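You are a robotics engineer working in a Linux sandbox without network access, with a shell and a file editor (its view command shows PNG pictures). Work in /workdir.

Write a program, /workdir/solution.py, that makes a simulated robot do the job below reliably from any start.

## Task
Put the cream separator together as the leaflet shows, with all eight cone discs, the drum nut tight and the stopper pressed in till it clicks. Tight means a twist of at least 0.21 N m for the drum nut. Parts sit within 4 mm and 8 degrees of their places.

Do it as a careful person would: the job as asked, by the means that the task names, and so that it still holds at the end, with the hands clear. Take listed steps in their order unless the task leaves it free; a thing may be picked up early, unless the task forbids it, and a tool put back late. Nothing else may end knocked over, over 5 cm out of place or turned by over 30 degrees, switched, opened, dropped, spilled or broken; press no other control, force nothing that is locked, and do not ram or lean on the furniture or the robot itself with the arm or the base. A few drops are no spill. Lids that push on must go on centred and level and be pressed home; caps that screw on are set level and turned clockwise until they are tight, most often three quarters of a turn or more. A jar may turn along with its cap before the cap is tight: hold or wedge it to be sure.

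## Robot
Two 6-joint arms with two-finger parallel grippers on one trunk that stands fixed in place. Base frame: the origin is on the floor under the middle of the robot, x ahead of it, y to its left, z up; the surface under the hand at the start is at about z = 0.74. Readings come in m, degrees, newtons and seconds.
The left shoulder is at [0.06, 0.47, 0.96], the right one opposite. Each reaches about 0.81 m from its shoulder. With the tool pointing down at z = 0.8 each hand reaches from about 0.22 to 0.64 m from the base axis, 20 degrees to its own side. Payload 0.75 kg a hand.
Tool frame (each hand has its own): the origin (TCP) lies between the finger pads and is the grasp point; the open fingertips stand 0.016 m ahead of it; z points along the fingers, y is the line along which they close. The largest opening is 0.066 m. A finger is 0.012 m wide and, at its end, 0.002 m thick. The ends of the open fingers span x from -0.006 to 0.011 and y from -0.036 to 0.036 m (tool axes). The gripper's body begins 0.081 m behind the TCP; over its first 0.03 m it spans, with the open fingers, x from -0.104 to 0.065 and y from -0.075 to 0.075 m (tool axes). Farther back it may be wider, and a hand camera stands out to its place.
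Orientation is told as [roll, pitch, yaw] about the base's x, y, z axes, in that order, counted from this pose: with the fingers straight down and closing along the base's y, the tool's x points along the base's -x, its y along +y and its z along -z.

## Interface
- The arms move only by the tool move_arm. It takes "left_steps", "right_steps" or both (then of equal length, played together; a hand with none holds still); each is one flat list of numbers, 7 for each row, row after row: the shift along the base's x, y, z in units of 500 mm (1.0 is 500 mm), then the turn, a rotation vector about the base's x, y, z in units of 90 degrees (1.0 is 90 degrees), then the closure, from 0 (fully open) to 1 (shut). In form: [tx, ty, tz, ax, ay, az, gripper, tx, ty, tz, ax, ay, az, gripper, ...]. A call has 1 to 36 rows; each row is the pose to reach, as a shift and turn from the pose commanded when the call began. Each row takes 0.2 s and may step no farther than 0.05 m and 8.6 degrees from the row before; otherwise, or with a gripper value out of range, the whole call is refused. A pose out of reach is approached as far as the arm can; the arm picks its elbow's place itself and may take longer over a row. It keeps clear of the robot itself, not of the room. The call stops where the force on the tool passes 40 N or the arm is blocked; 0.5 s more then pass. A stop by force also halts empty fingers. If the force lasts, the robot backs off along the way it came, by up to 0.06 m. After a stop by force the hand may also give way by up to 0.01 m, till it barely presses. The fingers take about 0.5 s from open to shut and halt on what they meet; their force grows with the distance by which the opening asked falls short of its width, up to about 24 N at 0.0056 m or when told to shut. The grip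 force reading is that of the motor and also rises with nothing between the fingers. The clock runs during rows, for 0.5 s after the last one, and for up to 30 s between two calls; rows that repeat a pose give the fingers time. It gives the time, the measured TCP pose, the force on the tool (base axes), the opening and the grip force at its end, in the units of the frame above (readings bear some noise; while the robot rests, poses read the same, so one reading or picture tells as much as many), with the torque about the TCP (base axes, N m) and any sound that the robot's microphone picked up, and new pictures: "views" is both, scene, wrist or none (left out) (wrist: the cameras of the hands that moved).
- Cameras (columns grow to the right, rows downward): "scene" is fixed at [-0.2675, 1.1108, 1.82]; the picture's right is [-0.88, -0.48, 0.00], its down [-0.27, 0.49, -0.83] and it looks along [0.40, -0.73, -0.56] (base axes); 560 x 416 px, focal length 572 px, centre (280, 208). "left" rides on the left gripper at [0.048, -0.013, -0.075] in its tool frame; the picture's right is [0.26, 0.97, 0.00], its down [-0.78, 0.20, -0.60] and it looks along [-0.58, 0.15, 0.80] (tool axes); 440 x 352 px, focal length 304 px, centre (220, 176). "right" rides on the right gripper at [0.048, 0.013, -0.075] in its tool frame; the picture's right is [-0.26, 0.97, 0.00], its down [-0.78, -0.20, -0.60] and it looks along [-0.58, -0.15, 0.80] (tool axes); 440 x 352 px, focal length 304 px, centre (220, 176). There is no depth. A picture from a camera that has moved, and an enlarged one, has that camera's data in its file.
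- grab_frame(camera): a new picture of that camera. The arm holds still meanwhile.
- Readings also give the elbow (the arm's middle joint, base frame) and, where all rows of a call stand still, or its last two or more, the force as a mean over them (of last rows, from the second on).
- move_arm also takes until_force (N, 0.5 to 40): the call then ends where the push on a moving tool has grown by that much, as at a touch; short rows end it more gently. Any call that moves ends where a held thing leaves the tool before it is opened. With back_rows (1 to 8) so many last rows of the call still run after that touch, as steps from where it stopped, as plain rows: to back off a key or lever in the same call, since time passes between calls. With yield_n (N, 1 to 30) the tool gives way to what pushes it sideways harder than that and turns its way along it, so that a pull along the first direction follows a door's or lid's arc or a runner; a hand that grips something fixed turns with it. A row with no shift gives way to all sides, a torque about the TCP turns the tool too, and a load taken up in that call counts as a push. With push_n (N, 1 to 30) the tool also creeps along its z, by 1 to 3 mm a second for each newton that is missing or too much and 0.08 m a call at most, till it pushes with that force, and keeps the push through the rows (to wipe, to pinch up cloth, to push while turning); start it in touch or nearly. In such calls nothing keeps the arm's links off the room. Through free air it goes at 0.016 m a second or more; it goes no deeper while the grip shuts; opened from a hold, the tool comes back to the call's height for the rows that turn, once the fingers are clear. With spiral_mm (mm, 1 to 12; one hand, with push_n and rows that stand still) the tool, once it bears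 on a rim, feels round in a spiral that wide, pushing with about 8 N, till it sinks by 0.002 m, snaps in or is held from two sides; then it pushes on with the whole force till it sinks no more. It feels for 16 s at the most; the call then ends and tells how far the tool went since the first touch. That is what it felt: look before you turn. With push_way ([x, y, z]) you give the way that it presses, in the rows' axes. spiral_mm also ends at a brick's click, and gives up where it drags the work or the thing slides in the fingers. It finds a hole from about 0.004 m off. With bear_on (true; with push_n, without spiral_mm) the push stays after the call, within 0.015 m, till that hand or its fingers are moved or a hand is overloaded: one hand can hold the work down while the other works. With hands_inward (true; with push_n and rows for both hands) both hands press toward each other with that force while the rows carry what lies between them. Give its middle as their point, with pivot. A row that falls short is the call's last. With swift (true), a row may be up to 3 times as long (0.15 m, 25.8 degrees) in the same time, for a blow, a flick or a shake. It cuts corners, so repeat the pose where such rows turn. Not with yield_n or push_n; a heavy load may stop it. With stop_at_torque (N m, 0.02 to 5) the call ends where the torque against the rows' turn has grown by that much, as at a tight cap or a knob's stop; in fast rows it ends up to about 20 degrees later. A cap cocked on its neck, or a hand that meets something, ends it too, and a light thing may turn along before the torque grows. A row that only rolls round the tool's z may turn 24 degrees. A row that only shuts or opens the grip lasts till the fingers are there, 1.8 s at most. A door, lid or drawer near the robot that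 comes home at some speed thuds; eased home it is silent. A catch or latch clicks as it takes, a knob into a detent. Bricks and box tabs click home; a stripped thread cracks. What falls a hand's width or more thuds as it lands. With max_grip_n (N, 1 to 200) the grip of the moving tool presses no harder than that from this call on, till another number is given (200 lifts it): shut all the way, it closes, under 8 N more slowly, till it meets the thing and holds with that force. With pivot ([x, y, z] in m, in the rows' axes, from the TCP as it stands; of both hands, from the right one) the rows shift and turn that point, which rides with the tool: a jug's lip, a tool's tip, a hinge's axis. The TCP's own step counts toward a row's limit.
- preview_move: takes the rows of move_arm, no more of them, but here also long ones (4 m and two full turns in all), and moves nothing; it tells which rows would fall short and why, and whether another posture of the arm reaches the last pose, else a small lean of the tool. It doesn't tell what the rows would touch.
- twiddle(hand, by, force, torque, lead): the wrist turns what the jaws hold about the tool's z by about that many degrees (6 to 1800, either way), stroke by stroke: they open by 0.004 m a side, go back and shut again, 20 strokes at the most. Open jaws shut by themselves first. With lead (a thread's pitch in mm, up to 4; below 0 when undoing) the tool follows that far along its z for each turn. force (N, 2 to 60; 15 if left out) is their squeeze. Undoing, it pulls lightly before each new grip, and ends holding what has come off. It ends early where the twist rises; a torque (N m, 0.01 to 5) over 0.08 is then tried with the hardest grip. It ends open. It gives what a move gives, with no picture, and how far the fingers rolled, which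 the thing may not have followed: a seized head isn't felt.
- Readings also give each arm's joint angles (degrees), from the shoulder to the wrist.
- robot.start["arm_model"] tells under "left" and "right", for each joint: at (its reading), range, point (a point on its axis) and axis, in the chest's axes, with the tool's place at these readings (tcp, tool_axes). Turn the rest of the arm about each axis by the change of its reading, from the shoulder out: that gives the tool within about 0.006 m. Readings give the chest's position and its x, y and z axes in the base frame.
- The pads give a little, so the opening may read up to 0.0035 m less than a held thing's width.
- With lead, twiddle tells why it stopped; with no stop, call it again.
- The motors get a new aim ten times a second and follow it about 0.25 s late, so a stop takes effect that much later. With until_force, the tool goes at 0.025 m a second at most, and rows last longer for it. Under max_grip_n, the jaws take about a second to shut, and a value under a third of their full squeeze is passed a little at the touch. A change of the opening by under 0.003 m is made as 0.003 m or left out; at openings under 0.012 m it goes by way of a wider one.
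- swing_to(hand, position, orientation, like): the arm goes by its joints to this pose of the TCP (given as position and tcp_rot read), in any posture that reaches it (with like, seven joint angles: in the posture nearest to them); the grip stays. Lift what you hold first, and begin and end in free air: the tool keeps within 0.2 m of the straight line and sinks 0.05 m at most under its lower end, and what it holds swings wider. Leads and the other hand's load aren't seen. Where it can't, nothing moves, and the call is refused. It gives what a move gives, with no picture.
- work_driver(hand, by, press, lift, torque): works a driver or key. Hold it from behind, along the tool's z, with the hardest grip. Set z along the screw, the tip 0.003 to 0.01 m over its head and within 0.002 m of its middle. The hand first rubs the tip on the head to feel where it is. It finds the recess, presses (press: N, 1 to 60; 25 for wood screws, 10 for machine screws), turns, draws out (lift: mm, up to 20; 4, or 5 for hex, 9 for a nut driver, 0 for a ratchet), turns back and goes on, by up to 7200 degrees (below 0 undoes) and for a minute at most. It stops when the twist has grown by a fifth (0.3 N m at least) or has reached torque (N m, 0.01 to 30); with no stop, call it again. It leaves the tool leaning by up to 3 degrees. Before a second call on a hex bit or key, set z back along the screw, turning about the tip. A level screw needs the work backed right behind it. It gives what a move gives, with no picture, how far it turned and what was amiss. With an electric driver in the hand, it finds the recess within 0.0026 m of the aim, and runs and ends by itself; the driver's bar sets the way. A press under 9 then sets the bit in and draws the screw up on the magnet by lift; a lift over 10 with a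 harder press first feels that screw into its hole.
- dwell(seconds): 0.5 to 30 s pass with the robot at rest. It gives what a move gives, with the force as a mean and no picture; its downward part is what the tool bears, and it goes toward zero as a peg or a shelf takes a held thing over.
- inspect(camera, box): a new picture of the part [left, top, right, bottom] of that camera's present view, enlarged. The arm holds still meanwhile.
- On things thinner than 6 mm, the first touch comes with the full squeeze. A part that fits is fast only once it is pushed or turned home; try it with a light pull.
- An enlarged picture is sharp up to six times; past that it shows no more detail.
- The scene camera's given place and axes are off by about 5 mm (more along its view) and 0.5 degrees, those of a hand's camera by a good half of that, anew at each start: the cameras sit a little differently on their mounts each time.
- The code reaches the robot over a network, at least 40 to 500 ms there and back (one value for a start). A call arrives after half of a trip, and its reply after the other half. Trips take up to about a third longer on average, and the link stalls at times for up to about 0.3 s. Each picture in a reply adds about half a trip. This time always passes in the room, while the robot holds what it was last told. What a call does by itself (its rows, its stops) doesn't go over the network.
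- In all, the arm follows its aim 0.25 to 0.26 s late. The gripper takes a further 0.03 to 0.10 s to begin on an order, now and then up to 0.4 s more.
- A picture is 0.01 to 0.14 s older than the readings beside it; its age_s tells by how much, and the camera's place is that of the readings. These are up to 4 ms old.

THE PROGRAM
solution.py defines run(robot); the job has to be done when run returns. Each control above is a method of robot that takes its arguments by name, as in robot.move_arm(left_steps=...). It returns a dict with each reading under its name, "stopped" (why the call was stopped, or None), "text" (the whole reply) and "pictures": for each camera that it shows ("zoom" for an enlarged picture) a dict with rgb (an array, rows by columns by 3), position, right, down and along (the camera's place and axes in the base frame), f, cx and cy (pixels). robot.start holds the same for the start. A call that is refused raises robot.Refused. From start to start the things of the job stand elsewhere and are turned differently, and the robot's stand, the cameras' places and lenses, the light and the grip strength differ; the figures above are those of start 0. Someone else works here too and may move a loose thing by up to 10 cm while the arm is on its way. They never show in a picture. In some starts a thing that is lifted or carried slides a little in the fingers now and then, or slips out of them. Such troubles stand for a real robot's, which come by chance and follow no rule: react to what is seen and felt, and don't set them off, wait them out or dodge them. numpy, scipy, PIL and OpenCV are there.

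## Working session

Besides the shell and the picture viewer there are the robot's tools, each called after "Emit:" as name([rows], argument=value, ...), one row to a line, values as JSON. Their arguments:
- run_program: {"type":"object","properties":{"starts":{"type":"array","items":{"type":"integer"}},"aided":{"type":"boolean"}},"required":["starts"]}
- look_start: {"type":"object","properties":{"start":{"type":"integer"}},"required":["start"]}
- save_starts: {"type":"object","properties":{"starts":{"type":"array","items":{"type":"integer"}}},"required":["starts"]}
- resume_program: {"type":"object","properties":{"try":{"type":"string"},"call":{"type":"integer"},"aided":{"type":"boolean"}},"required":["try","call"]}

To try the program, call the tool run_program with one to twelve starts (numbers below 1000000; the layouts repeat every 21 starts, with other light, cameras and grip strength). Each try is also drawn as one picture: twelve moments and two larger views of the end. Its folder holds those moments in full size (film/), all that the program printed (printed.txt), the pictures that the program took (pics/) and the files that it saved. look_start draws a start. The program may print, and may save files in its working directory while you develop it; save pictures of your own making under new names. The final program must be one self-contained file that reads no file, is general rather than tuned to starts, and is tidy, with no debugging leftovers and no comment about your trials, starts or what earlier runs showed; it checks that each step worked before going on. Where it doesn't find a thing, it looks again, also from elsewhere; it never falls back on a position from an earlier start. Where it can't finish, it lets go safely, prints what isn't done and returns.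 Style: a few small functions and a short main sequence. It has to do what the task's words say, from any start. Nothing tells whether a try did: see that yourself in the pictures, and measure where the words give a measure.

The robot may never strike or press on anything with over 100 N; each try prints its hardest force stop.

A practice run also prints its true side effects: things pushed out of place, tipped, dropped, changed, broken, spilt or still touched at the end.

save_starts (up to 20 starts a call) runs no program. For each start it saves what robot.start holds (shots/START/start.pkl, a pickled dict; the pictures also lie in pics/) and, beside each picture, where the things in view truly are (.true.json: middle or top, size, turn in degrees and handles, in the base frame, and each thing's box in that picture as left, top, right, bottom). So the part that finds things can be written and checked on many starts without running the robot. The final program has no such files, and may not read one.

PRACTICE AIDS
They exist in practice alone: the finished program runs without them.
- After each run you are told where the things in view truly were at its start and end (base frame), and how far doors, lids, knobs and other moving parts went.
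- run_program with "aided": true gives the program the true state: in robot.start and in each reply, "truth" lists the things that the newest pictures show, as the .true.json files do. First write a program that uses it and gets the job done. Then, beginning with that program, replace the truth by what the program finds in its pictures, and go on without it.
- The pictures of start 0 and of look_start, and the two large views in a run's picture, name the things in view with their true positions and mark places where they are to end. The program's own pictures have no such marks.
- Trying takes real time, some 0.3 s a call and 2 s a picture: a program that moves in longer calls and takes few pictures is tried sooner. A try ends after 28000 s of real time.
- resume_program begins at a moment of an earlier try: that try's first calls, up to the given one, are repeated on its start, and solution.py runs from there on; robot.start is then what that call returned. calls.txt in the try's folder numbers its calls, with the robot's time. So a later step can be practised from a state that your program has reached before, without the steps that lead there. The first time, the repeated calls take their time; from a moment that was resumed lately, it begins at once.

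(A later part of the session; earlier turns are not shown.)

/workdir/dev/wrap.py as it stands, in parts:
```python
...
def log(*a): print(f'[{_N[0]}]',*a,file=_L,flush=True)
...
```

View /workdir/runs/037_start0/film.png

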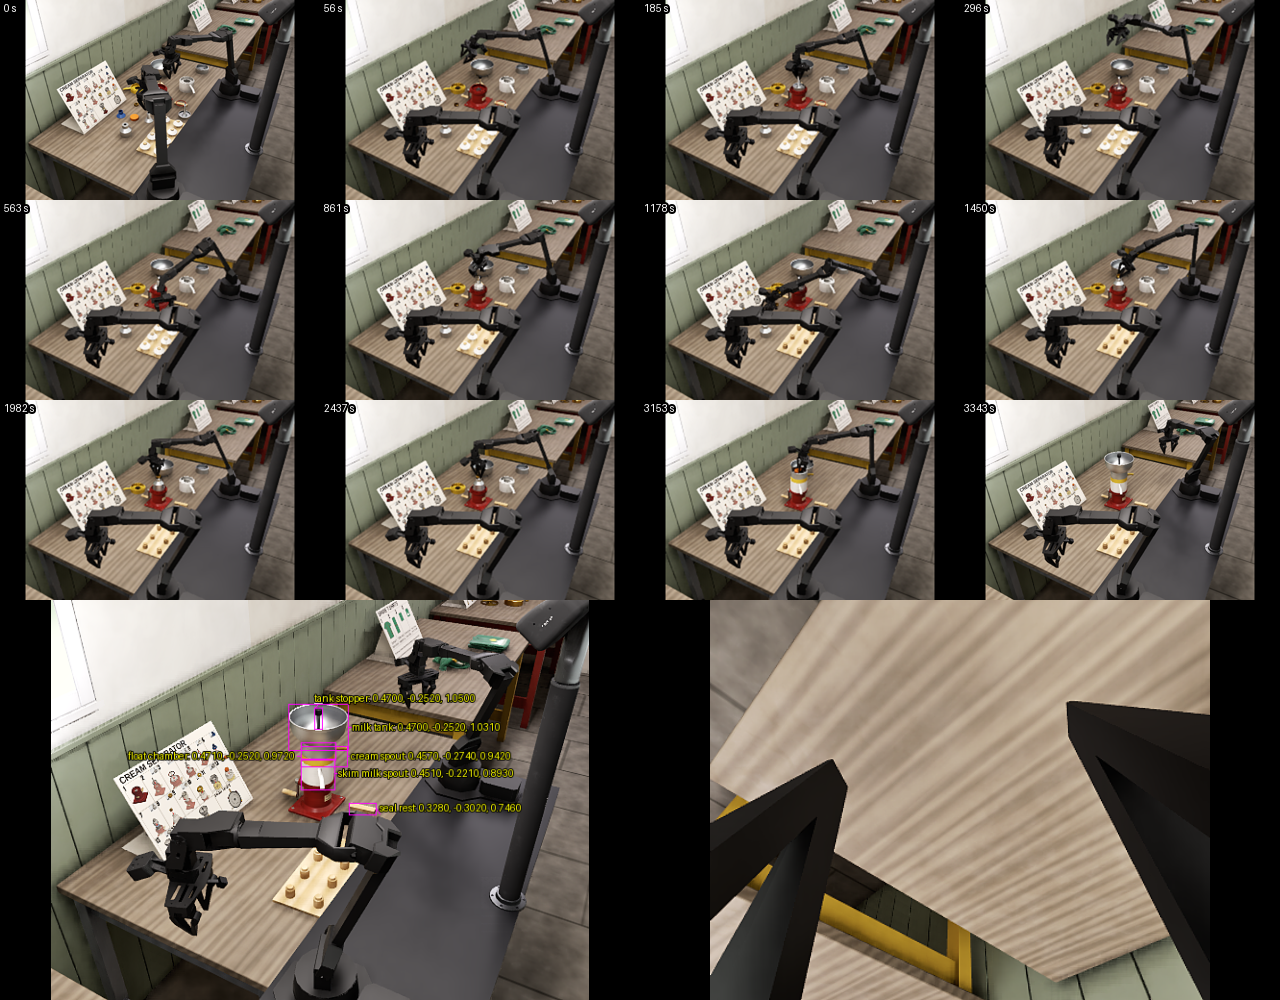

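```bash
cd /workdir; cat dev/lg.sh; awk '/STEP 13/,/STEP 14/' runs/037_start8/log.txt | grep -vE "TEXT|  go " | cut -c1-190 | head -120
```

```text
#!/bin/bash
# lg.sh try [from-step] : compact log
f=$(ls -d /workdir/runs/$1*)/log.txt
sed -n "/STEP ${2:-[0-9]*} /,\$p" $f | grep -v "settle\|  go \|grip 66" | sed -e 's/ F \[[^]]*\]//' -e 's/  */ /g' -e 's/\[ /[/g' -e 's/ \]/]/g' | cut -c1-${3:-175}
[690] STEP 13 drum nut
[690]  MOVE drum nut [0.595, -0.274, 0.74] right cost 1.1 tilt 10 side 1 az 48 60 to drum base [0.473, -0.15]
[691]   grip 66.0 -> 66.0 0.1 moved [ 0.2 -0.1  1. ]
[693]   look r free  sup 0.66/483 ch [-0.8  0.2 -0.  -0.1  0.1  0. ] drum nut rel [ 121.6 -124.1   -0.4] lean [-0.   0.1] | 
[694]   straight to z 32.0 err [-1.9 -1.8 -3.4] F [-7.5, -2.4, 2.9] gap 47.1 
[695]   settle [-2.  -1.9 -3.4] -> [-0.2 -0.4 -0.5] rot [-0.1  0.5 -0.1] calls 1 F [-16.0, -4.5, 2.6]
[696]   straight to z 19.1 err [-0.2 -0.6  0.6] F [2.7, -0.2, 3.9] gap 47.1 
[696]   settle [-0.1 -0.6  0.6] -> [-0.1 -0.6  0.6] rot [ 0.  -0.3 -0.1] calls 0 F [2.7, -0.2, 3.9]
[697]   look r free  sup 0.70/489 ch [-0.3  0.2  0.1 -0.2  0.4  0. ] drum nut rel [ 121.3 -123.9   -0.2] lean [0.4 0.3] | 
[697]   settle [ 0.  -0.8  0.1] -> [ 0.  -0.8  0.1] rot [ 0.2 -0.7 -0.1] calls 0 F [2.9, 1.1, 3.5]
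[698]   grip 0.0 -> 29.6 33.1 moved [-0.6 -0.3 -0.5]
[700]   look r held  sup 0.67/401 ch [ 0.5 -0.1 -0.2  0.1 -0.8 -0. ] drum nut rel [ 118.8 -125.9   19.1] lean [0.2 0. ] | 
[702]   look r held  sup 0.64/412 ch [ 0.8 -0.   2.8  0.2 -0.6 -0. ] drum nut rel [  0.4  -1.6 228.7] lean [-0.7 -0.1] | base:0.18/140/3
[703]   straight to z 230.9 err [-0.5  0.1 -2.5] F [0.9, 0.7, 2.9] gap 29.6 foot 206.6
[704]   look r held  sup 0.64/415 ch [-0.2 -0.1  0.4  0.2 -0.1 -0. ] drum nut rel [  0.1   0.4 205.7] lean [-0.1 -0. ] | 
[704]   settle [-0.3  0.   0. ] -> [-0.3  0.   0. ] rot [ 0.  -0.1  0.2] calls 0 F [2.1, -0.1, 3.3]
[704]   settle [-0.3  0.   0. ] -> [-0.3  0.   0. ] rot [ 0.  -0.1  0.2] calls 0 F [2.1, -0.1, 3.3]
[705]   straight to z 222.2 err [1.  1.8 4.9] F [8.0, 4.1, 12.3] gap 29.6 foot 204.9
[707]   look r held  sup 0.62/411 ch [ 0.1 -0.1  0.   0.5  0.5 -0.1] drum nut rel [  1.5   2.  204.7] lean [-0.5 -0.1] | 
[708]   twist az -12 got -13 foot 204.4 F [-12.8, -11.5, -1.4] M [-0.05, 0.02, 0.16]
[709]   straight to z 227.2 err [ 0.6 -1.6 -0.5] F [-8.3, -7.7, -2.2] gap 29.6 foot 204.4
[710]   grip 40.6 -> 40.7 0.2 moved [-1.3 -0.  -0.2]
[711]   twist az 60 got 59 foot 206.6 F [-13.2, -8.0, -3.4] M [0.03, -0.13, -0.13]
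[712]   settle [-1.6  2.2  2.1] -> [-0.3  0.5  0.1] rot [ 0.1 -0.1 -0.1] calls 1 F [-13.0, -8.0, -3.1]
[713]   grip 0.0 -> 29.6 32.9 moved [ 0.4 -0.2  0.1]
[714]   look r held  sup 0.62/410 ch [ 0.6 -0.1  0.3  0.   1.   0. ] drum nut rel [  0.3   0.2 204.4] lean [0.4 0.8] | 
[715]   twist az -12 got -12 foot 204.1 F [-10.1, -9.3, 0.3] M [0.01, 0.05, 0.15]
[716]   straight to z 227.3 err [ 0.2 -0.5 -0.6] F [3.8, 1.6, 3.1] gap 29.6 foot 204.0
[717]   grip 40.6 -> 40.7 0.0 moved [-0.5 -0.3 -0.2]
[718]   twist az 60 got 60 foot 206.5 F [-12.1, -7.6, -3.4] M [0.03, -0.01, -0.08]
[721]   settle [-1.9  1.8  2.4] -> [-0.1  0.2 -0.8] rot [-0.3  0.   0.4] calls 3 F [-8.9, -3.4, -0.6]
[722]   grip 0.0 -> 29.6 32.5 moved [-0.3 -0.6 -0. ]
[723]   look r held  sup 0.67/374 ch [-0.   0.1 -0.9  0.2  0.8 -0. ] drum nut rel [  0.   -0.2 204.3] lean [0.5 1.2] | base:0.36/137/0
[724]   twist az -12 got -13 foot 203.9 F [-9.9, -9.5, 0.5] M [0.07, -0.01, 0.15]
[725]   straight to z 226.2 err [ 0.5 -0.8 -0.5] F [-0.8, -1.3, 0.6] gap 29.6 foot 203.9
[726]   grip 40.6 -> 40.7 0.1 moved [-0.7 -0.2 -0. ]
[727]   twist az 60 got 59 foot 206.4 F [-12.0, -7.5, -2.7] M [0.0, -0.11, -0.11]
[732]   settle [-1.8  1.7  2.5] -> [-0.4 -1.1  0.1] rot [-0.6  0.3  0.4] calls 5 F [-9.9, -5.7, -1.7]
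[733]   grip 0.0 -> 29.8 32.5 moved [ 0.  -0.3 -0.1]
[734]   look r held  sup 0.64/370 ch [-0.7  0.1 -0.1 -0.1  0.6  0. ] drum nut rel [  0.3  -0.4 204.3] lean [0.7 1.2] | base:0.45/110/1
[735]   twist az -12 got -13 foot 204.0 F [-7.2, -7.0, 0.3] M [-0.01, 0.13, 0.15]
[736]   straight to z 226.2 err [ 0.4 -0.7 -0.5] F [-0.4, -1.3, 1.5] gap 29.6 foot 204.1
[737]   grip 40.6 -> 40.7 0.0 moved [-0.9 -2.  -0.3]
[738]   twist az 60 got 60 foot 205.8 F [-12.5, -8.2, -3.6] M [-0.03, -0.13, -0.13]
[740]   settle [-0.5  0.7  1.8] -> [0.2 0.3 0.1] rot [ 0.3  0.1 -0.2] calls 2 F [-6.7, -3.3, -0.9]
[741]   grip 0.0 -> 29.6 33.0 moved [ 0.4 -0.   0.1]
[742]   look r held  sup 0.69/367 ch [ 1.  -0.   0.3  0.   1.1  0.1] drum nut rel [  0.5  -0.2 203.8] lean [0.7 0.8] | 
[743]   twist az -12 got -13 foot 203.4 F [-11.1, -10.7, 0.9] M [-0.03, 0.05, 0.18]
[744]   straight to z 226.0 err [ 0.3 -0.6 -0.5] F [-8.1, -7.3, 0.4] gap 29.6 foot 203.4
[745]   grip 40.6 -> 40.7 0.0 moved [-0.9 -0.8 -0.5]
[746]   twist az 60 got 59 foot 206.1 F [-12.3, -7.5, -2.7] M [-0.05, -0.08, -0.09]
[747]   settle [-1.5  1.9  2.8] -> [ 0.4 -0.2 -0.2] rot [-0.1  0.2 -0. ] calls 1 F [-11.7, -7.3, -2.3]
[748]   grip 0.0 -> 29.8 33.1 moved [ 0.3 -0.   0.1]
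[749]   look r held  sup 0.66/371 ch [ 0.5 -0.  -0.4 -0.1  0.1  0.1] drum nut rel [  0.7  -0.4 203.6] lean [ 0.4 -0. ] | base:0.48/111/1
[750]   twist az -12 got -12 foot 203.2 F [-8.8, -8.3, -0.3] M [-0.03, 0.05, 0.15]
[751]   straight to z 225.6 err [-0.5 -0.5 -0.6] F [-4.3, -4.2, 0.3] gap 29.6 foot 203.1
[752]   grip 40.6 -> 40.7 0.1 moved [-0.   0.1 -0. ]
[753]   twist az 60 got 60 foot 206.0 F [-12.2, -8.2, -2.7] M [0.07, -0.03, -0.12]
[758]   settle [-1.   1.4  2.8] -> [ 0.9  0.1 -0.4] rot [0.3 0.6 0.6] calls 5 F [0.6, 1.2, 0.7]
[759]   grip 0.0 -> 29.6 33.2 moved [-0.1 -0.  -0. ]
[760]   look r held  sup 0.69/375 ch [ 0.7 -0.  -0.2  0.2  1.  -0.1] drum nut rel [  0.8  -0.3 203.1] lean [1.  0.7] | base:0.44/113/1
[761]   twist az -12 got -12 foot 202.8 F [-10.7, -11.5, 0.7] M [-0.11, 0.06, 0.15]
[762]   straight to z 225.2 err [ 1.2 -0.8 -0.5] F [-5.7, -6.7, -0.8] gap 29.6 foot 202.8
[763]   grip 40.6 -> 40.7 0.1 moved [-0.9  0.3  0.1]
[764]   twist az 60 got 60 foot 205.9 F [-11.9, -7.2, -2.7] M [-0.03, -0.09, -0.09]
[769]   settle [1.  2.6 3. ] -> [1.3 1.6 0.7] rot [-0.2  0.3  0.3] calls 5 F [-9.7, -5.9, -2.7]
[770]   grip 0.0 -> 29.6 32.9 moved [ 0.1 -0.1  0.4]
[771]   look r held  sup 0.69/393 ch [ 2.5  0.1  0.8 -0.5  1.  -0. ] drum nut rel [  0.5   0.  202.9] lean [1.2 0.8] | 
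[772]   twist az -12 got -12 foot 202.4 F [-12.1, -10.7, -0.3] M [-0.01, -0.06, 0.15]
[773]   straight to z 226.2 err [ 0.8 -0.3 -0.4] F [3.2, 1.0, -2.8] gap 29.6 foot 202.5
[774]   grip 40.6 -> 40.6 0.1 moved [0.7 0.8 0.7]
[775]   twist az 60 got 60 foot 204.1 F [-12.2, -6.3, -2.0] M [0.02, -0.09, -0.15]
[780]   settle [0.6 1.8 1.8] -> [-0.7 -0.8 -1.8] rot [-0.5  0.6 -0.4] calls 5 F [-10.0, -6.1, -2.7]
[781]   grip 0.0 -> 29.6 33.2 moved [ 0.3 -0.1  0. ]
[782]   look r held  sup 0.67/384 ch [-1.  -0.  -2.   0.1  0.6 -0.2] drum nut rel [  0.2  -0.3 202.8] lean [0.8 1.1] | base:0.22/111/0
[783]   twist az -12 got -12 foot 202.8 F [-9.8, -11.3, 0.0] M [0.09, -0.08, 0.19]
[784]   straight to z 224.5 err [-0.1 -0.3 -0.7] F [-9.4, -9.1, 0.0] gap 29.6 foot 202.6
[785]   grip 40.6 -> 40.6 0.1 moved [-0.2  0.5 -0.4]
[786]   twist az 60 got 60 foot 205.6 F [-11.0, -7.1, -2.7] M [-0.02, -0.09, -0.12]
[787]   settle [-1.   2.8  2.9] -> [ 0.1  0.6 -0.1] rot [-0.   0.2  0. ] calls 1 F [-10.9, -7.1, -1.7]
[788]   grip 0.0 -> 29.6 33.3 moved [ 0.4 -0.1  0.4]
[789]   look r held  sup 0.68/388 ch [ 1.3 -0.   0.4 -0.   1.2  0.1] drum nut rel [  0.3  -0.3 202.4] lean [0.9 0.8] | hous:0.48/164/0
[790]   twist az -12 got -12 foot 202.0 F [-5.4, -5.5, 1.4] M [-0.19, 0.16, 0.18]
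[791]   straight to z 224.6 err [ 0.6 -0.5 -0.5] F [-5.5, -6.6, -0.3] gap 29.6 foot 202.0
[792]   grip 40.6 -> 40.6 0.1 moved [ 0.   0.  -0.1]
[793]   twist az 60 got 60 foot 205.4 F [-12.5, -7.5, -2.9] M [0.03, -0.08, -0.11]
[798]   settle [0.7 2.  3.4] -> [-0.2  0.6  0.4] rot [-0.5  1.1  0.7] calls 5 F [-5.1, -3.2, 0.9]
[799]   grip 0.0 -> 29.6 32.9 moved [ 0.  -0.5 -0.1]
[800]   look r held  sup 0.67/397 ch [ 0.8  0.   0.1  0.1  0.2 -0. ] drum nut rel [ -0.1  -0.4 202.3] lean [1.1 0.9] | hous:0.48/164/0
[801]   twist az -12 got -12 foot 201.7 F [-9.4, -10.2, 1.4] M [-0.1, -0.1, 0.18]
[802]   straight to z 224.6 err [-0.1 -0.2 -0.5] F [-5.8, -6.0, 0.3] gap 29.6 foot 201.7
[803]   grip 40.6 -> 40.6 0.0 moved [0. 0. 0.]
[804]   twist az 60 got 59 foot 199.4 F [-11.8, -6.5, -2.2] M [0.0, -0.1, -0.1]
[806]   settle [-2.3 -0.1 -2.3] -> [ 0.  -0.3  0.5] rot [-0.1 -0.2  0.1] calls 2 F [-11.2, -7.3, -2.3]
[807]   grip 0.0 -> 29.6 33.4 moved [ 0.2 -0.   0.4]
[808]   look r held  sup 0.62/405 ch [ 0.5  0.   0.6  0.1 -0.1 -0. ] drum nut rel [  0.4  -0.5 202. ] lean [-0.4  0.2] | hous:0.44/136/0 base:0.38/109/0
[809]   twist az -12 got -12 foot 201.6 F [-11.0, -11.5, 0.5] M [-0.05, 0.01, 0.2]
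[810]   straight to z 225.2 err [ 1.1 -0.8 -0.5] F [-3.4, -4.5, 0.9] gap 29.6 foot 201.6
[811]   grip 40.6 -> 40.6 0.0 moved [-0.5  1.2  0.1]
[812]   twist az 60 got 59 foot 202.1 F [-12.1, -7.7, -2.2] M [0.0, -0.08, -0.11]
[813]   settle [-0.9  1.6  0.5] -> [0.  0.1 0.1] rot [-0.  -0.1 -0.1] calls 1 F [-8.7, -5.7, -3.0]
[814]   grip 0.0 -> 29.6 33.1 moved [ 0.3 -0.1  0.1]
[815]   look r held  sup 0.63/410 ch [ 1.   0.   0.  -0.1  0.2  0. ] drum nut rel [  0.4  -0.5 201.8] lean [0.1 0.1] | hous:0.46/132/0 base:0.32/116/1
[816]   twist az -12 got -12 foot 201.5 F [-10.0, -10.4, 0.4] M [-0.01, 0.02, 0.15]
[817]   straight to z 225.4 err [ 0.2 -0.5 -0.5] F [-10.1, -10.0, 0.3] gap 29.6 foot 201.5
[818]   grip 40.6 -> 40.6 0.1 moved [0. 0. 0.]
[819]   twist az 60 got 60 foot 200.8 F [-11.0, -6.6, -2.9] M [-0.06, -0.07, -0.14]
[822]   settle [-1.1  1.4 -0.7] -> [-0.1 -0.6 -0.1] rot [-0.1 -0.2 -0.1] calls 3 F [-10.8, -7.3, -2.1]
[823]   grip 0.0 -> 29.6 32.7 moved [ 0.1 -0.  -0. ]
[824]   look r held  sup 0.61/414 ch [ 0.3 -0.   0.1  0.4  0.1 -0.2] drum nut rel [  0.6  -0.6 201.6] lean [-0.5  0.5] | hous:0.47/140/0 base:0.46/113/0
[825]   twist az -12 got -12 foot 201.1 F [-9.2, -8.8, 0.4] M [0.02, -0.05, 0.13]
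[826]   straight to z 225.2 err [ 0.1 -0.8 -0.5] F [-1.7, -2.0, 3.4] gap 29.6 foot 201.1
[827]   grip 40.6 -> 40.6 0.1 moved [-0.   0.  -0.1]
[828]   twist az 60 got 60 foot 200.6 F [-12.1, -5.9, -1.5] M [0.01, -0.11, -0.13]
[833]   settle [-2.  -0.2 -0.5] -> [ 0.8 -1.1 -0.8] rot [-0.4  0.1  0.3] calls 5 F [-5.9, -4.0, -1.2]
[834]   grip 0.0 -> 29.6 33.4 moved [-0.4  0.2 -0.2]
[835]   look r held  sup 0.63/414 ch [-0.1  0.  -1.1  0.   0.4  0. ] drum nut rel [  0.5  -1.  201.4] lean [0.4 0.8] | hous:0.48/148/0 base:0.34/122/1
[836]   twist az -12 got -12 foot 200.9 F [-10.0, -9.4, -1.0] M [-0.04, -0.05, 0.17]
[837]   straight to z 223.9 err [-0.7 -0.7 -0.5] F [-7.0, -7.2, 0.1] gap 29.6 foot 200.9
[838]   grip 40.6 -> 40.6 0.1 moved [ 0.1  0.1 -0. ]
```

```bash
cd /workdir; for n in 0 1 4 5 6 7 8; do echo "== $n"; grep -E "CHECKPOINT" runs/037_start$n/log.txt | awk '{printf "%s:%s ", $3, $4}'; echo; done; ls runs/037_start8 | grep -vE "^(look_|v_|ck_)"; cat runs/037_start8/printed.txt | head
```

```text
== 0
0:266s 1:365s 2:476s 3:530s 4:580s 5:622s 6:668s 7:721s 8:770s 9:817s 10:921s 11:971s 12:1038s 13:1115s 14:4313s 15:4355s 16:4384s 17:4411s 18:4438s 19:4473s 20:4540s 
== 1
0:263s 1:368s 2:424s 3:489s 4:526s 5:563s 6:597s 7:632s 8:677s 9:716s 10:758s 11:840s 12:893s 13:1109s 14:3840s 15:3885s 16:3915s 17:3945s 18:3985s 19:4019s 20:4080s 
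== 4
0:289s 1:374s 2:462s 3:507s 4:546s 5:582s 6:625s 7:668s 8:705s 9:752s 10:834s 11:923s 12:982s 13:1106s 14:2731s 15:2807s 16:2836s 17:2865s 18:2889s 19:2988s 20:3034s 
== 5
0:311s 1:413s 2:469s 3:516s 4:552s 5:592s 6:632s 7:672s 8:710s 9:754s 10:824s 11:934s 12:1011s 13:1108s 14:2058s 15:2143s 16:2169s 17:2199s 18:2229s 19:2371s 20:2434s 
== 6
0:256s 1:632s 2:674s 3:735s 4:770s 5:800s 6:843s 7:882s 8:971s 9:1058s 10:1134s 11:1201s 12:1238s 13:1331s 14:2332s 15:2423s 16:2714s 
== 7
0:285s 1:484s 2:519s 3:576s 4:612s 5:650s 6:686s 7:713s 8:750s 9:786s 10:872s 11:959s 12:1037s 13:1089s 14:1917s 15:2004s 16:2031s 17:2062s 18:2087s 19:2120s 20:2182s 
== 8
0:256s 1:369s 2:425s 3:496s 4:537s 5:574s 6:615s 7:652s 8:734s 9:778s 10:863s 11:961s 12:1016s 13:1120s 14:2300s 15:2389s 16:2423s 17:2454s 18:2481s 19:2510s 20:2570s 
calls.txt
film
film.png
log.txt
pics
printed.txt
sag.pkl
solution.py
tour.pkl
```

```bash
cd /workdir; cat > dev/nut.sh <<'EOF'
#!/bin/bash
# nut.sh try : compact nut log
awk '/STEP 13/,/STEP 14/' runs/$1*/log.txt | grep -E "look|twist az|grip 0.0|TROUBLE|STOPPED|MOVE|truth" | sed -e 's/drum nut //' -e 's/  */ /g' -e 's/\[ /[/g' -e 's/ \]/]/g' -e 's/; the commanded.*//' | cut -c1-${2:-150}
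EOF
chmod +x dev/nut.sh; dev/nut.sh 037_start8 | grep -E "look|got -|TROU|STOP|MOVE" | tail -42
```

```text
[875] look r held sup 0.59/431 ch [0.5 0. -0.1 -0.2 0.9 0.1] rel [0.7 -0.4 199.8] lean [0.6 0.9] | 
[876] twist az -12 got -12 foot 199.6 F [-9.7, -9.7, 0.5] M [-0.01, 0.02, 0.17]
[884] look r held sup 0.59/427 ch [0.2 -0. -0.2 0. 0.2 -0.1] rel [0.4 -0.7 199.9] lean [0.2 0.6] | 
[885] twist az -12 got -13 foot 199.6 F [-9.8, -9.8, 0.1] M [-0.01, -0.03, 0.14]
[892] look r held sup 0.59/423 ch [0.6 -0.1 0.2 -0. 0.6 0.] rel [0.7 -0.3 199.3] lean [0.7 0.8] | base:0.37/149/1
[893] twist az -12 got -12 foot 198.9 F [-10.8, -10.4, 0.3] M [0.05, 0.04, 0.18]
[899] look r held sup 0.58/428 ch [0.6 0.1 -0.8 -0.1 0.5 0.1] rel [0.6 -0.4 199.1] lean [0.1 0.5] | 
[900] twist az -12 got -12 foot 198.9 F [-9.7, -10.7, 0.1] M [-0.02, 0.03, 0.14]
[907] look r held sup 0.52/432 ch [0.5 0.1 0.5 -0.1 -0.1 0.1] rel [0.6 -0.4 198.8] lean [-0.1 0.1] | 
[908] twist az -12 got -12 foot 198.7 F [-9.7, -10.1, 0.3] M [-0.04, 0.03, 0.16]
[914] look r held BAD sup 0.11/337 ch [0. 0. 0. 0. 0. 0.] rel [1.8 2.1 200.3] lean [-0.3 -0.2] | base:0.36/112/10 hood:0.37/236/9
[915] twist az -12 got -13 foot 201.4 F [-9.1, -8.7, -1.5] M [0.1, 0.0, 0.08]
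[923] look r held sup 0.48/400 ch [11.2 0.3 -3.4 0. -3.3 0.1] rel [-4.4 -9.4 200.4] lean [-1.9 -2.5] | base:0.35/118/11 hood:0.31/252/12
[924] twist az -12 got -12 foot 198.2 F [-10.1, -9.6, -3.3] M [0.11, 0.02, 0.13]
[931] look r held sup 0.49/372 ch [0.4 0.6 1.1 -0.3 0. 0.5] rel [0.8 0.4 196.9] lean [0.3 0.] | 
[932] twist az -12 got -12 foot 196.0 F [-10.5, -9.5, -1.6] M [0.09, -0.01, 0.1]
[939] look r held sup 0.47/376 ch [-0.2 0.2 -0.9 -0.2 0.1 0.3] rel [0.9 0.5 196.9] lean [0.3 -0.1] | 
[940] twist az -12 got -12 foot 196.9 F [-9.6, -9.0, -2.0] M [0.08, 0.03, 0.12]
[946] look r held sup 0.44/368 ch [0.3 0.9 0.5 -0. 0.3 0.8] rel [1.2 0.4 196.9] lean [-0. 0.2] | 
[947] twist az -12 got -12 foot 195.3 F [-11.1, -10.5, -2.6] M [0.09, 0.0, 0.18]
[954] look r held sup 0.53/372 ch [-0.1 -0.7 -1.5 -0.5 0.1 -0.7] rel [0.8 0.3 197.] lean [0.1 0.] | hood:0.37/104/5
[955] twist az -12 got -12 foot 196.7 F [-8.9, -8.1, -0.9] M [0.03, 0.04, 0.12]
[962] look r held sup 0.49/372 ch [-0.2 0. -1.1 0. 0.5 0.] rel [0.9 0.2 196.7] lean [0.5 0.7] | 
[963] twist az -12 got -12 foot 197.0 F [-10.4, -10.5, -3.0] M [0.08, 0.02, 0.11]
[971] look r held sup 0.48/384 ch [-0.1 -0.7 -0.5 -0.3 -0.2 -0.9] rel [0.6 0.1 197.] lean [0.2 0.2] | hood:0.44/112/4
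[972] twist az -12 got -12 foot 197.4 F [-9.8, -10.7, -3.5] M [0.07, 0.08, 0.1]
[979] look r held sup 0.53/360 ch [1.6 -0.2 0.9 -0. -0.1 -0.1] rel [0.9 0.2 196.9] lean [0.3 -0.] | 
[980] twist az -12 got -12 foot 197.9 F [-10.8, -10.3, -3.0] M [0.06, 0.03, 0.08]
[987] look r held sup 0.55/348 ch [0.7 0.4 1. -0.3 -0.1 0.4] rel [0.9 0.2 197.] lean [0.4 -0.1] | 
[988] twist az -12 got -12 foot 197.9 F [-10.7, -10.1, -2.6] M [0.11, 0.0, 0.13]
[998] look r held sup 0.52/360 ch [-0.6 -0.4 -0.3 -0.1 0.3 -0.4] rel [0.7 0.2 197.1] lean [0.6 0.6] | 
[999] twist az -12 got -12 foot 197.0 F [-10.5, -9.7, -2.0] M [0.04, 0.04, 0.11]
[1006] look r held sup 0.55/360 ch [-0.1 0.3 -0. 0.1 -0.1 0.3] rel [0.9 0.2 196.8] lean [0. 0.1] | 
[1007] twist az -12 got -12 foot 196.7 F [-11.6, -10.8, -2.3] M [0.14, 0.02, 0.13]
[1014] look r held sup 0.53/360 ch [-0. 0.3 0.2 -0.1 0.2 0.3] rel [0.8 0.1 196.9] lean [0.6 0.2] | 
[1015] twist az -12 got -12 foot 197.2 F [-10.6, -11.0, -2.2] M [0.1, 0.03, 0.11]
[1024] look r held sup 0.55/352 ch [0.6 -1.3 -0.7 -0.3 -0.2 -0.9] rel [0.9 0.2 196.7] lean [0.3 -0.1] | 
[1025] twist az -12 got -12 foot 197.2 F [-11.2, -11.6, -2.8] M [0.12, 0.04, 0.11]
[1033] look r held sup 0.53/364 ch [0.3 -1.3 -1.5 -0.1 0.5 -1.2] rel [-0.1 -0.3 198.3] lean [0.5 0.7] | 
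[1034] twist az -12 got -12 foot 197.1 F [-10.0, -9.0, -2.4] M [0.06, 0.06, 0.13]
[1040] look r free sup 0.63/282 ch [0.7 0.1 0.3 -0. -2.5 -0.] rel [1.2 0.3 197.8] lean [-2.5 0.] | 
[1040] MOVED True rel [1.2 0.3 197.8] lean [-2.5 0.] yaw -58 aside 0.8 over 1.0
```

```bash
cd /workdir; awk '/STEP 13/,/STEP 14/' runs/037_start1/log.txt | awk -F'[][]' '$2>=885 && $2<=945' | grep -vE "TEXT|  go " | sed -e 's/drum nut //' -e 's/  */ /g' | cut -c1-170
```

```text
[885] look r held sup 0.67/354 ch [ 0.4 -0. 0.6 -0. 0.5 -0.1] rel [ 0.2 -0.1 200. ] lean [ 0.1 -0.1] | 
[886] twist az -48 got -47 foot 199.4 F [-10.3, -5.7, 0.2] M [0.0, 0.0, 0.24]
[887] straight to z 215.9 err [-0.7 0.8 -0.5] F [-9.7, -5.4, 0.7] gap 29.7 foot 199.4
[888] grip 40.7 -> 40.7 0.1 moved [-0.7 0.1 -0.2]
[889] twist az 24 got 24 foot 196.9 F [11.9, 5.9, 0.5] M [-0.09, 0.18, -0.06]
[894] settle [-0.7 -0.1 -2.5] -> [-0.1 1.3 0.5] rot [ 0.9 -0.7 -0.3] calls 5 F [11.1, 3.6, -1.7]
[895] grip 0.0 -> 29.8 32.6 moved [ 0. -0.4 0. ]
[896] look r held sup 0.60/362 ch [ 0.7 0. -0.1 -0.1 0.7 0.1] rel [ 0.2 -0.2 199.7] lean [-0.1 -0.7] | 
[897] twist az -48 got -47 foot 199.0 F [-10.5, -5.9, 0.8] M [0.14, -0.03, 0.16]
[898] straight to z 215.8 err [-0.4 0.7 -0.5] F [-9.5, -6.8, 0.1] gap 29.8 foot 199.0
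[899] grip 40.8 -> 40.8 0.1 moved [-1.2 -0.4 -0. ]
[900] twist az 24 got 24 foot 197.3 F [9.9, 5.1, -0.7] M [-0.06, 0.12, -0.12]
[901] settle [-1.2 0.6 -1.8] -> [-0.3 0.2 -0.8] rot [-0.1 -0.3 0.2] calls 1 F [12.4, 5.0, 1.1]
[902] grip 0.0 -> 29.7 33.2 moved [-0.3 1.9 1.3]
[903] look r held sup 0.64/363 ch [ 0.6 -0.1 -0.4 0.5 -0.1 -0.4] rel [ -0. 0.3 199.6] lean [-0.7 0.4] | 
[904] twist az -48 got -47 foot 198.7 F [-10.0, -6.0, -0.2] M [0.2, -0.01, 0.21]
[905] straight to z 215.3 err [-0.4 0.5 -0.4] F [-6.6, -5.8, 0.2] gap 29.7 foot 198.8
[906] grip 40.7 -> 40.7 0.0 moved [-0.1 -0.2 0.2]
[907] twist az 24 got 24 foot 196.0 F [8.8, 4.0, -2.4] M [0.0, -0.1, -0.1]
[912] settle [-1.6 0.2 -2.7] -> [-0.9 1. -1.2] rot [ 0.8 -0.5 0.1] calls 5 F [11.5, 3.4, 0.4]
[913] grip 0.0 -> 33.7 32.9 moved [-0.6 -1.7 0.4]
[914] look r held sup 0.65/428 ch [-1.5 0.3 -0.9 0.2 1.2 -0.1] rel [ -0.2 -1. 199.2] lean [0.8 0.3] | 
[915] twist az -48 got -48 foot 198.6 F [-10.1, -6.7, 0.3] M [-0.14, -0.01, 0.24]
[916] straight to z 213.8 err [-2.3 1. -0.3] F [-10.1, -5.1, 0.1] gap 33.7 foot 198.8
[917] grip 44.7 -> 44.7 0.0 moved [-0.5 -0.3 -0. ]
[918] twist az 24 got 24 foot 196.2 F [7.7, 4.0, -1.7] M [-0.01, -0.12, -0.11]
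[920] settle [-3.2 -0.1 -2.4] -> [ 0.3 -0.3 -0.3] rot [ 0.2 -0.3 -0.2] calls 2 F [9.7, 3.6, -0.9]
[921] grip 0.0 -> 34.1 32.6 moved [ 0.2 -0.1 1.2]
[922] look r held BAD sup 0.30/428 ch [0. 0. 0. 0. 0. 0.] rel [ 1.4 -1.1 199.6] lean [-0.3 -0.6] | hood:0.40/340/14
[923] twist az -48 got -48 foot 198.6 F [-9.6, -6.4, 1.1] M [-0.06, 0.05, 0.22]
[924] straight to z 213.8 err [-0.1 -3.5 -0.3] F [-8.9, -8.0, 0.1] gap 34.0 foot 198.8
[925] grip 45.0 -> 45.0 0.1 moved [-1.6 2.6 -0.2]
[926] twist az 24 got 24 foot 196.2 F [8.3, 3.7, -1.3] M [-0.02, -0.05, -0.1]
[928] settle [-2.9 0.2 -2.5] -> [0.5 0.1 0.5] rot [ 0.4 -0.5 -0.2] calls 2 F [10.8, 4.8, -0.4]
[929] grip 0.0 -> 0.0 24.5 moved [0.3 1. 5. ]
[930] look r held BAD sup 0.01/144 ch [0. 0. 0. 0. 0. 0.] rel [ 1.7 0.5 204.2] lean [-1. -0.8] | hood:0.11/336/9
[931] twist az -48 got -48 foot 203.4 F [-9.0, -6.9, 0.9] M [0.06, 0.06, 0.16]
[932] straight to z 218.5 err [ 0.1 -3.5 -0.3] F [-7.2, -6.3, -0.5] gap 0.0 foot 203.6
[933] grip 11.0 -> 10.9 0.0 moved [-0.4 0.4 0.5]
[934] twist az 24 got 24 foot 202.3 F [12.2, 5.4, 0.7] M [-0.08, 0.14, -0.07]
[937] settle [-1.9 0.9 -1.1] -> [ 0.7 0.2 -0. ] rot [ 0.3 -0.4 -0.7] calls 3 F [6.9, 3.3, -1.1]
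[938] grip 0.0 -> 0.0 26.1 moved [-0.2 -0.4 0.2]
[939] look r held BAD sup 0.11/144 ch [0. 0. 0. 0. 0. 0.] rel [ 1.3 -0.9 203.8] lean [-0.2 -0.3] | hood:0.11/332/24
[940] twist az -48 got -48 foot 203.0 F [-8.9, -7.1, 0.2] M [0.08, 0.03, 0.15]
[941] straight to z 218.2 err [ 0.1 -2.2 -0.5] F [-8.5, -5.3, -1.8] gap 0.0 foot 203.0
[942] grip 11.0 -> 10.9 0.0 moved [-0.7 -0. 0.7]
[943] twist az 24 got 24 foot 201.9 F [11.3, 5.5, -1.2] M [0.01, -0.02, -0.08]
```

```bash
cd /workdir; seg(){ awk -F'[][]' -v a=$2 -v b=$3 '$2>=a && $2<=b' runs/$1/log.txt | grep -vE "TEXT|  go " | sed -e 's/drum nut //' -e 's/  */ /g' -e 's/\[ /[/g' -e 's/ \]/]/g' | cut -c1-${4:-160}; }; echo S5; seg 037_start5 978 1046; echo S8; seg 037_start8 908 932
```

```text
S5
[980] settle [0. 0.4 0.9] -> [-0.1 0.2 0.3] rot [0.6 0.2 0.6] calls 4 F [6.3, 3.8, -2.1]
[981] grip 0.0 -> 26.4 30.1 moved [-0.2 -0.3 0.3]
[982] look r held sup 0.47/432 ch [2.1 -0.1 0.6 0. 0.2 0.3] rel [1.2 0.7 198.6] lean [0. -0.9] | base:0.47/311/10 hood:0.48/289/24
[983] twist az 120 got 118 foot 197.2 F [-11.7, -11.7, -0.2] M [0.03, -0.17, 0.27]
[984] straight to z 211.9 err [-1.7 0.7 -0.3] F [-12.1, -11.6, -0.2] gap 25.4 foot 197.4
[985] grip 36.4 -> 36.3 0.0 moved [-0.4 -0.9 1.2]
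[986] twist az 192 got -170 foot 196.9 F [10.9, 8.2, -1.3] M [-0.16, 0.1, -0.09]
[989] settle [1.7 -0.1 -0.4] -> [-0.3 0.3 -0.1] rot [0.4 -0.2 0.3] calls 3 F [9.4, 7.8, -0.9]
[990] grip 0.0 -> 25.7 30.4 moved [-0.2 -0.3 0.]
[991] look r held sup 0.46/421 ch [1.5 -0. -0.1 0. 0.2 0.1] rel [0.2 0.6 198.1] lean [-0.4 -0.5] | base:0.48/336/2 hood:0.33/311/7
[992] twist az 120 got 119 foot 197.3 F [-10.2, -11.0, 0.0] M [0.03, -0.22, 0.26]
[993] straight to z 211.3 err [-1.3 0.5 -0.5] F [-2.6, -1.2, 0.2] gap 24.8 foot 197.3
[994] grip 35.8 -> 35.6 0.1 moved [-0.3 0.3 -0.4]
[995] twist az 192 got -170 foot 195.1 F [9.4, 8.8, -0.3] M [-0.17, 0.1, -0.09]
[998] settle [-0.1 -0.9 -2.2] -> [-0.4 -0.2 0.4] rot [0.5 0. 1.7] calls 3 F [6.9, 6.3, -2.7]
[999] grip 0.0 -> 25.1 29.7 moved [-0.2 0. 0.]
[1000] look r held sup 0.45/422 ch [1. 0.1 -0.3 -0.2 0.1 -0.] rel [-0.9 0.3 198.3] lean [0. -0.4] | base:0.39/337/1
[1001] STOPPED stopped in row 14 (right hand): the held thing left the tool; the commanded pose is now the measured one
[1001] TROUBLE the right arm stopped: stopped in row 14 (right hand): the held thing left the tool; the commanded pose is now the measured one
[1003] grip 10.0 -> 9.9 0.0 moved [-0.3 0.3 -0.1]
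[1005] grip 66.0 -> 66.0 0.1 moved [0.5 0.3 1.2]
[1007] look r free sup 0.79/220 ch [0.3 0.4 -0.3 0.6 -0.2 -0.] rel [-0.1 0.7 197.2] lean [-0.2 -0.6] | hood:0.49/374/0 peg:0.43/185/2
[1007] MOVED False rel [-0.1 0.7 197.2] lean [-0.2 -0.6] yaw -119 aside 0.5 over -0.2
[1007] MOVE [0.522, -0.198, 0.937] right cost 1.1 tilt 10 side 1 az 60 60 to drum base [0.522, -0.199]
[1008] grip 66.0 -> 66.0 0.1 moved [-0.2 0. 0.2]
[1010] look r free sup 0.62/440 ch [-0.5 0.1 0.9 0.1 -0.6 0.2] rel [-0.6 0.8 198.] lean [-0.8 -0.7] | 
[1011] straight to z 230.4 err [0.5 0.8 -1.7] F [15.1, 9.2, 1.2] gap 46.9 
[1012] settle [0.4 0.8 -1.7] -> [-0.2 -0.4 0.6] rot [-0. -0.1 0.] calls 1 F [14.9, 8.8, 2.7]
[1013] straight to z 217.5 err [0.7 -1. 2.4] F [0.7, 0.9, 4.2] gap 46.9 
[1015] settle [0.8 -0.9 2.4] -> [-0. -0.5 -0.9] rot [0.1 0.2 0.3] calls 2 F [-10.7, -6.4, -3.1]
[1016] look r free sup 0.52/456 ch [-0. -0.2 0.3 -0.5 0.2 -0.8] rel [-0.7 0.6 198.3] lean [-0.6 -0.2] | 
[1016] settle [-0.1 -0. -0.9] -> [-0.1 -0. -0.9] rot [0.7 0. 0.4] calls 0 F [-11.3, -6.2, -2.8]
[1017] grip 0.0 -> 30.7 29.9 moved [0.4 -0.7 0.8]
[1018] straight to z 218.9 err [0.3 -0.6 -1.] F [-14.3, -9.3, -3.1] gap 30.7 foot 198.5
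[1019] look r held sup 0.56/380 ch [0.8 0.2 -0.9 -0.7 1.3 0.2] rel [-0.8 -0.8 199.2] lean [1.3 0.9] | 
[1023] settle [-0.4 -1.1 0.] -> [0.1 0. -0.2] rot [-0.5 1.3 0.6] calls 4 F [-14.0, -8.9, -2.8]
[1025] look r held sup 0.57/367 ch [0.3 0.1 -0.3 -0.5 1. 0.1] rel [-0.5 -0.1 199.2] lean [2.3 1.2] | 
[1026] twist az -12 got -11 foot 198.7 F [-12.8, -9.5, 0.2] M [0.17, -0.08, 0.55]
[1027] straight to z 217.6 err [-1.2 0.3 -0.4] F [-11.5, -8.4, 0.5] gap 29.7 foot 198.8
[1028] grip 40.7 -> 40.9 0.0 moved [0.4 -0.1 -0.]
[1029] twist az 60 got 60 foot 203.1 F [-12.5, -6.7, -3.6] M [-0.05, -0.1, -0.11]
[1032] settle [-0.8 2.5 4.4] -> [0.3 0.2 0.5] rot [-0.4 0.1 0.] calls 3 F [-2.3, -1.4, 1.4]
[1033] grip 0.0 -> 30.0 29.5 moved [-0.2 -0.9 -0.7]
[1034] look r held sup 0.53/366 ch [0. 0.1 0.1 -0.2 0.6 0.] rel [-0.9 0.1 198.6] lean [0.9 0.9] | 
[1035] STOPPED stopped in row 3 (right hand): the torque grew by the amount asked; the commanded pose is now the measured one
[1035] twist az -12 got 54 foot 198.5 F [-7.3, -3.5, -2.9] M [0.01, -0.16, -0.12]
[1036] straight to z 217.6 err [-0.5 -0.6 -0.3] F [-8.1, -4.7, -2.2] gap 30.4 foot 198.7
[1037] grip 41.4 -> 41.3 0.1 moved [0.2 0.8 1.9]
[1038] twist az 60 got 60 foot 196.8 F [-13.3, -7.1, -3.2] M [-0.01, -0.11, -0.09]
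[1039] settle [0.4 -0.2 -1.7] -> [0.3 0.6 -0.1] rot [0. 0.6 0.4] calls 1 F [-13.0, -7.2, -2.5]
[1040] grip 0.0 -> 29.7 30.7 moved [-0.1 0.1 0.2]
[1041] look r held sup 0.56/371 ch [0.8 -0.2 0.5 -0.1 0.4 0.] rel [-0.5 0.6 198.2] lean [0.9 0.1] | 
[1042] STOPPED stopped in row 3 (right hand): the torque grew by the amount asked; the commanded pose is now the measured one
[1042] twist az -12 got 56 foot 198.1 F [-12.6, -6.9, -3.5] M [0.0, -0.16, -0.09]
[1044] grip 39.7 -> 39.9 0.0 moved [-0.3 0.4 0.]
[1046] grip 66.0 -> 65.7 0.0 moved [0.3 0.3 2.2]
S8
[908] twist az -12 got -12 foot 198.7 F [-9.7, -10.1, 0.3] M [-0.04, 0.03, 0.16]
[909] straight to z 223.3 err [-0.6 -0.4 -0.6] F [-10.4, -9.5, 0.9] gap 29.5 foot 198.7
[910] grip 40.5 -> 40.6 0.1 moved [0.1 0.1 -0.]
[911] twist az 60 got 60 foot 201.4 F [-11.6, -6.1, -2.2] M [-0.01, -0.09, -0.1]
[912] settle [-0.2 1.1 2.7] -> [0.1 0.8 0.2] rot [-0.1 -0. 0.3] calls 1 F [-11.0, -6.1, -1.7]
[913] grip 0.0 -> 0.0 22.7 moved [1.1 0.9 1.5]
[914] look r held BAD sup 0.11/337 ch [0. 0. 0. 0. 0. 0.] rel [1.8 2.1 200.3] lean [-0.3 -0.2] | base:0.36/112/10 hood:0.37/236/9
[915] twist az -12 got -13 foot 201.4 F [-9.1, -8.7, -1.5] M [0.1, 0.0, 0.08]
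[916] straight to z 226.0 err [-0.3 0.9 1.9] F [-9.9, -9.3, -3.0] gap 0.0 foot 203.8
[917] grip 11.0 -> 10.9 0.1 moved [0.7 0.3 0.8]
[918] twist az 60 got 60 foot 204.2 F [-11.2, -6.3, -2.6] M [0.0, -0.1, -0.1]
[921] settle [-0.8 1.6 2.8] -> [0.6 0.6 -0.1] rot [-0.1 -0.2 -0.] calls 3 F [-9.5, -5.2, -0.8]
[922] grip 0.0 -> 0.0 24.9 moved [0.5 -0.2 0.]
[923] look r held sup 0.48/400 ch [11.2 0.3 -3.4 0. -3.3 0.1] rel [-4.4 -9.4 200.4] lean [-1.9 -2.5] | base:0.35/118/11 hood:0.31/252/12
[924] twist az -12 got -12 foot 198.2 F [-10.1, -9.6, -3.3] M [0.11, 0.02, 0.13]
[925] straight to z 222.5 err [0.5 -1.6 0.] F [-10.4, -10.4, -2.6] gap 0.0 foot 199.0
[926] grip 11.0 -> 11.1 0.0 moved [-0.1 0.3 0.1]
[927] twist az 60 got 60 foot 199.1 F [-12.0, -7.0, -2.9] M [0.01, -0.11, -0.13]
[929] settle [-0.9 0.7 0.9] -> [0.5 -0.2 0.1] rot [-0.2 -0.1 -0.] calls 2 F [-7.8, -5.0, 0.0]
[930] grip 0.0 -> 0.0 25.6 moved [0.5 0.1 -0.1]
[931] look r held sup 0.49/372 ch [0.4 0.6 1.1 -0.3 0. 0.5] rel [0.8 0.4 196.9] lean [0.3 0.] | 
[932] twist az -12 got -12 foot 196.0 F [-10.5, -9.5, -1.6] M [0.09, -0.01, 0.1]
```

```bash
cd /workdir; cat > dev/seg.sh <<'EOF'
#!/bin/bash
# seg.sh try from to [width] [exclude]
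awk -F'[][]' -v a=$2 -v b=$3 '$2>=a && $2<=b' /workdir/runs/$1/log.txt | grep -vE "TEXT|${5:-zzzz}" | sed -e 's/  */ /g' -e 's/\[ /[/g' -e 's/ \]/]/g' -e 's/; the commanded.*//' | cut -c1-${4:-160}
EOF
chmod +x dev/seg.sh; echo S2; grep -n "STEP" runs/037_start2/log.txt | head -5; dev/seg.sh 037_start2 225 300 150 "settle|truth"; echo; tail -8 runs/037_start2/log.txt | cut -c1-200
```

```text
S2
56:[46] STEP 0 drum base
139:[143] STEP 1 sealing ring
188:[202] STEP 2 disc carrier
326:[370] STEP 3 cone disc
372:[411] STEP 4 cone disc
[233] straight to z 228.8 err [1.5 -1.4 10.4] F [8.3, -10.8, 9.3] gap 19.9 foot 191.5
[235] look l held sup 0.48/621 ch [0.8 -0.4 -0.8 0.6 1.7 -0.3] disc carrier rel [1.1 -1.6 191.3] lean [1.1 -0.] | 
[236] straight to z 243.4 err [-0.6 2. -4.4] F [11.4, -13.4, -1.0] gap 19.9 foot 191.5
[237] look l held sup 0.49/621 ch [-0.2 0. 0.3 -0. -0.3 0.] disc carrier rel [-0.9 2. 191.5] lean [0.3 -0.4] | 
[246] straight to z 229.0 err [1.1 -1.7 10.3] F [3.7, -4.9, 8.5] gap 19.9 foot 191.6
[248] look l held sup 0.48/619 ch [-0.1 0. 0.2 -0.1 -0.1 -0.2] disc carrier rel [1.3 -2.7 191.2] lean [-0.9 1.1] | 
[249] straight to z 243.8 err [-1. 2. -4.8] F [-11.2, 17.1, -3.2] gap 19.9 foot 191.2
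[250] look l held sup 0.48/620 ch [0.3 -0.1 -0.5 0.1 0.6 0.1] disc carrier rel [-2.3 2. 191.3] lean [0.8 -1.1] | 
[258] straight to z 227.1 err [-0.5 -1.8 12.4] F [10.2, -15.6, 4.8] gap 19.9 foot 191.9
[260] look l held sup 0.49/618 ch [-0.2 0. 0.3 0.1 -0.3 0.1] disc carrier rel [1.4 -2.9 191.7] lean [-1. 0.9] | 
[261] straight to z 244.1 err [0. -0.7 -5.1] F [-7.5, 10.1, -0.9] gap 19.9 foot 191.2
[262] look l held sup 0.50/621 ch [-0. 0. 0.1 -0.2 -0.1 -0.2] disc carrier rel [0.8 -1.3 191.] lean [-0.2 -0.1] | 
[264] straight to z 227.0 err [0.5 -0.7 11.8] F [10.1, -13.8, 5.6] gap 19.9 foot 191.0
[266] look l held sup 0.47/619 ch [-0.1 0. 0.2 -0.1 -0.1 -0.2] disc carrier rel [0.3 -1.1 190.9] lean [-0.8 0.8] | 
[267] straight to z 243.3 err [0.1 -0.7 -4.7] F [-10.7, 14.3, 1.1] gap 19.9 foot 190.7
[268] look l held sup 0.49/618 ch [0.3 -0.1 -0.6 0.2 0.5 0.1] disc carrier rel [-1.7 -0. 190.9] lean [0.6 -0.5] | cham:0.48/260/0
[272] straight to z 226.8 err [1.6 -1.8 11.1] F [4.8, -6.4, 11.8] gap 19.9 foot 190.3
[274] look l held sup 0.50/584 ch [1.9 0.1 -1.2 -1. 4.4 -0.9] disc carrier rel [0.8 -3.1 189.8] lean [2.2 -2.2] | 
[275] straight to z 243.3 err [-1.1 1.3 -4.5] F [10.8, -15.6, 3.6] gap 19.9 foot 190.8
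[276] look l held sup 0.49/585 ch [-0. 0. 0. -0.1 0.3 -0.1] disc carrier rel [-1.5 -0.2 190.8] lean [0.7 -0.8] | 
[283] straight to z 226.9 err [1.1 -3.1 11.3] F [1.7, -2.1, 12.5] gap 19.9 foot 190.4
[285] look l held sup 0.44/558 ch [1.7 0.1 -2.3 -0.4 3.7 -0.2] disc carrier rel [1.3 -0.9 190.5] lean [1.4 -1.4] | 
[286] straight to z 243.0 err [-0.8 0.3 -4.7] F [9.5, -13.0, 2.9] gap 19.9 foot 190.7
[287] look l held sup 0.47/558 ch [0. -0. -0.1 0. 0.2 0.] disc carrier rel [-0.6 1.7 190.6] lean [0.8 -0.7] | 
[289] straight to z 226.4 err [2.9 0.3 10.9] F [1.2, -1.1, 11.5] gap 19.9 foot 189.8
[291] look l held sup 0.46/556 ch [0.2 -0.2 -0.8 0.2 0.7 -0.3] disc carrier rel [0.9 -0.7 190.] lean [0.1 0.9] | 
[292] straight to z 241.5 err [1.8 1.6 -3.8] F [-5.0, 8.3, 3.6] gap 19.9 foot 190.6
[293] look l held sup 0.44/556 ch [0. 0. -0. -0. 0.1 -0.] disc carrier rel [-0.8 0.7 190.4] lean [0.7 -0.] | 
[298] straight to z 225.5 err [0.6 -2.2 11.4] F [4.9, -7.4, 15.1] gap 19.9 foot 189.9
[300] look l held sup 0.49/543 ch [0.9 -0.1 -1.9 0.4 2.6 0.1] disc carrier rel [1.1 -2.9 190.3] lean [1.5 -0.7] | 

[687]   grip 66.0 -> 65.9 0.1 moved [0.3 0.  0.6]
[690]   go right [45. 20. 81.  1. 60. -4.] err [ 4.6 -3.5  2.1] 4.7s
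[691]   look r free  sup 0.68/403 ch [ 0.   1.4  1.2  0.  -0.1 -0. ] cone disc rel [  0.2   1.4 139.2] lean [-0.1 -0. ] | carr:0.44/329/1 disc:0.32/111/0 disc:0.32/152/0
[691]      truth [0.473, -0.048, 0.887] [0.878, 0.896] yaw 48.0 tilt 0 est [0.4773, -0.052, 0.8879] 144
[691]  MOVED True cone disc rel [  0.2   1.4 139.2] lean [-0.1 -0. ] yaw 144 aside 1.5 over 1.2
[691] CHECKPOINT 8 994s
[691] STEP 8 cone disc
[693]   go left [-34.  10. 117.   0.  71.  -6.] err [ 1.6  1.8 -1.3] 2.6s
```

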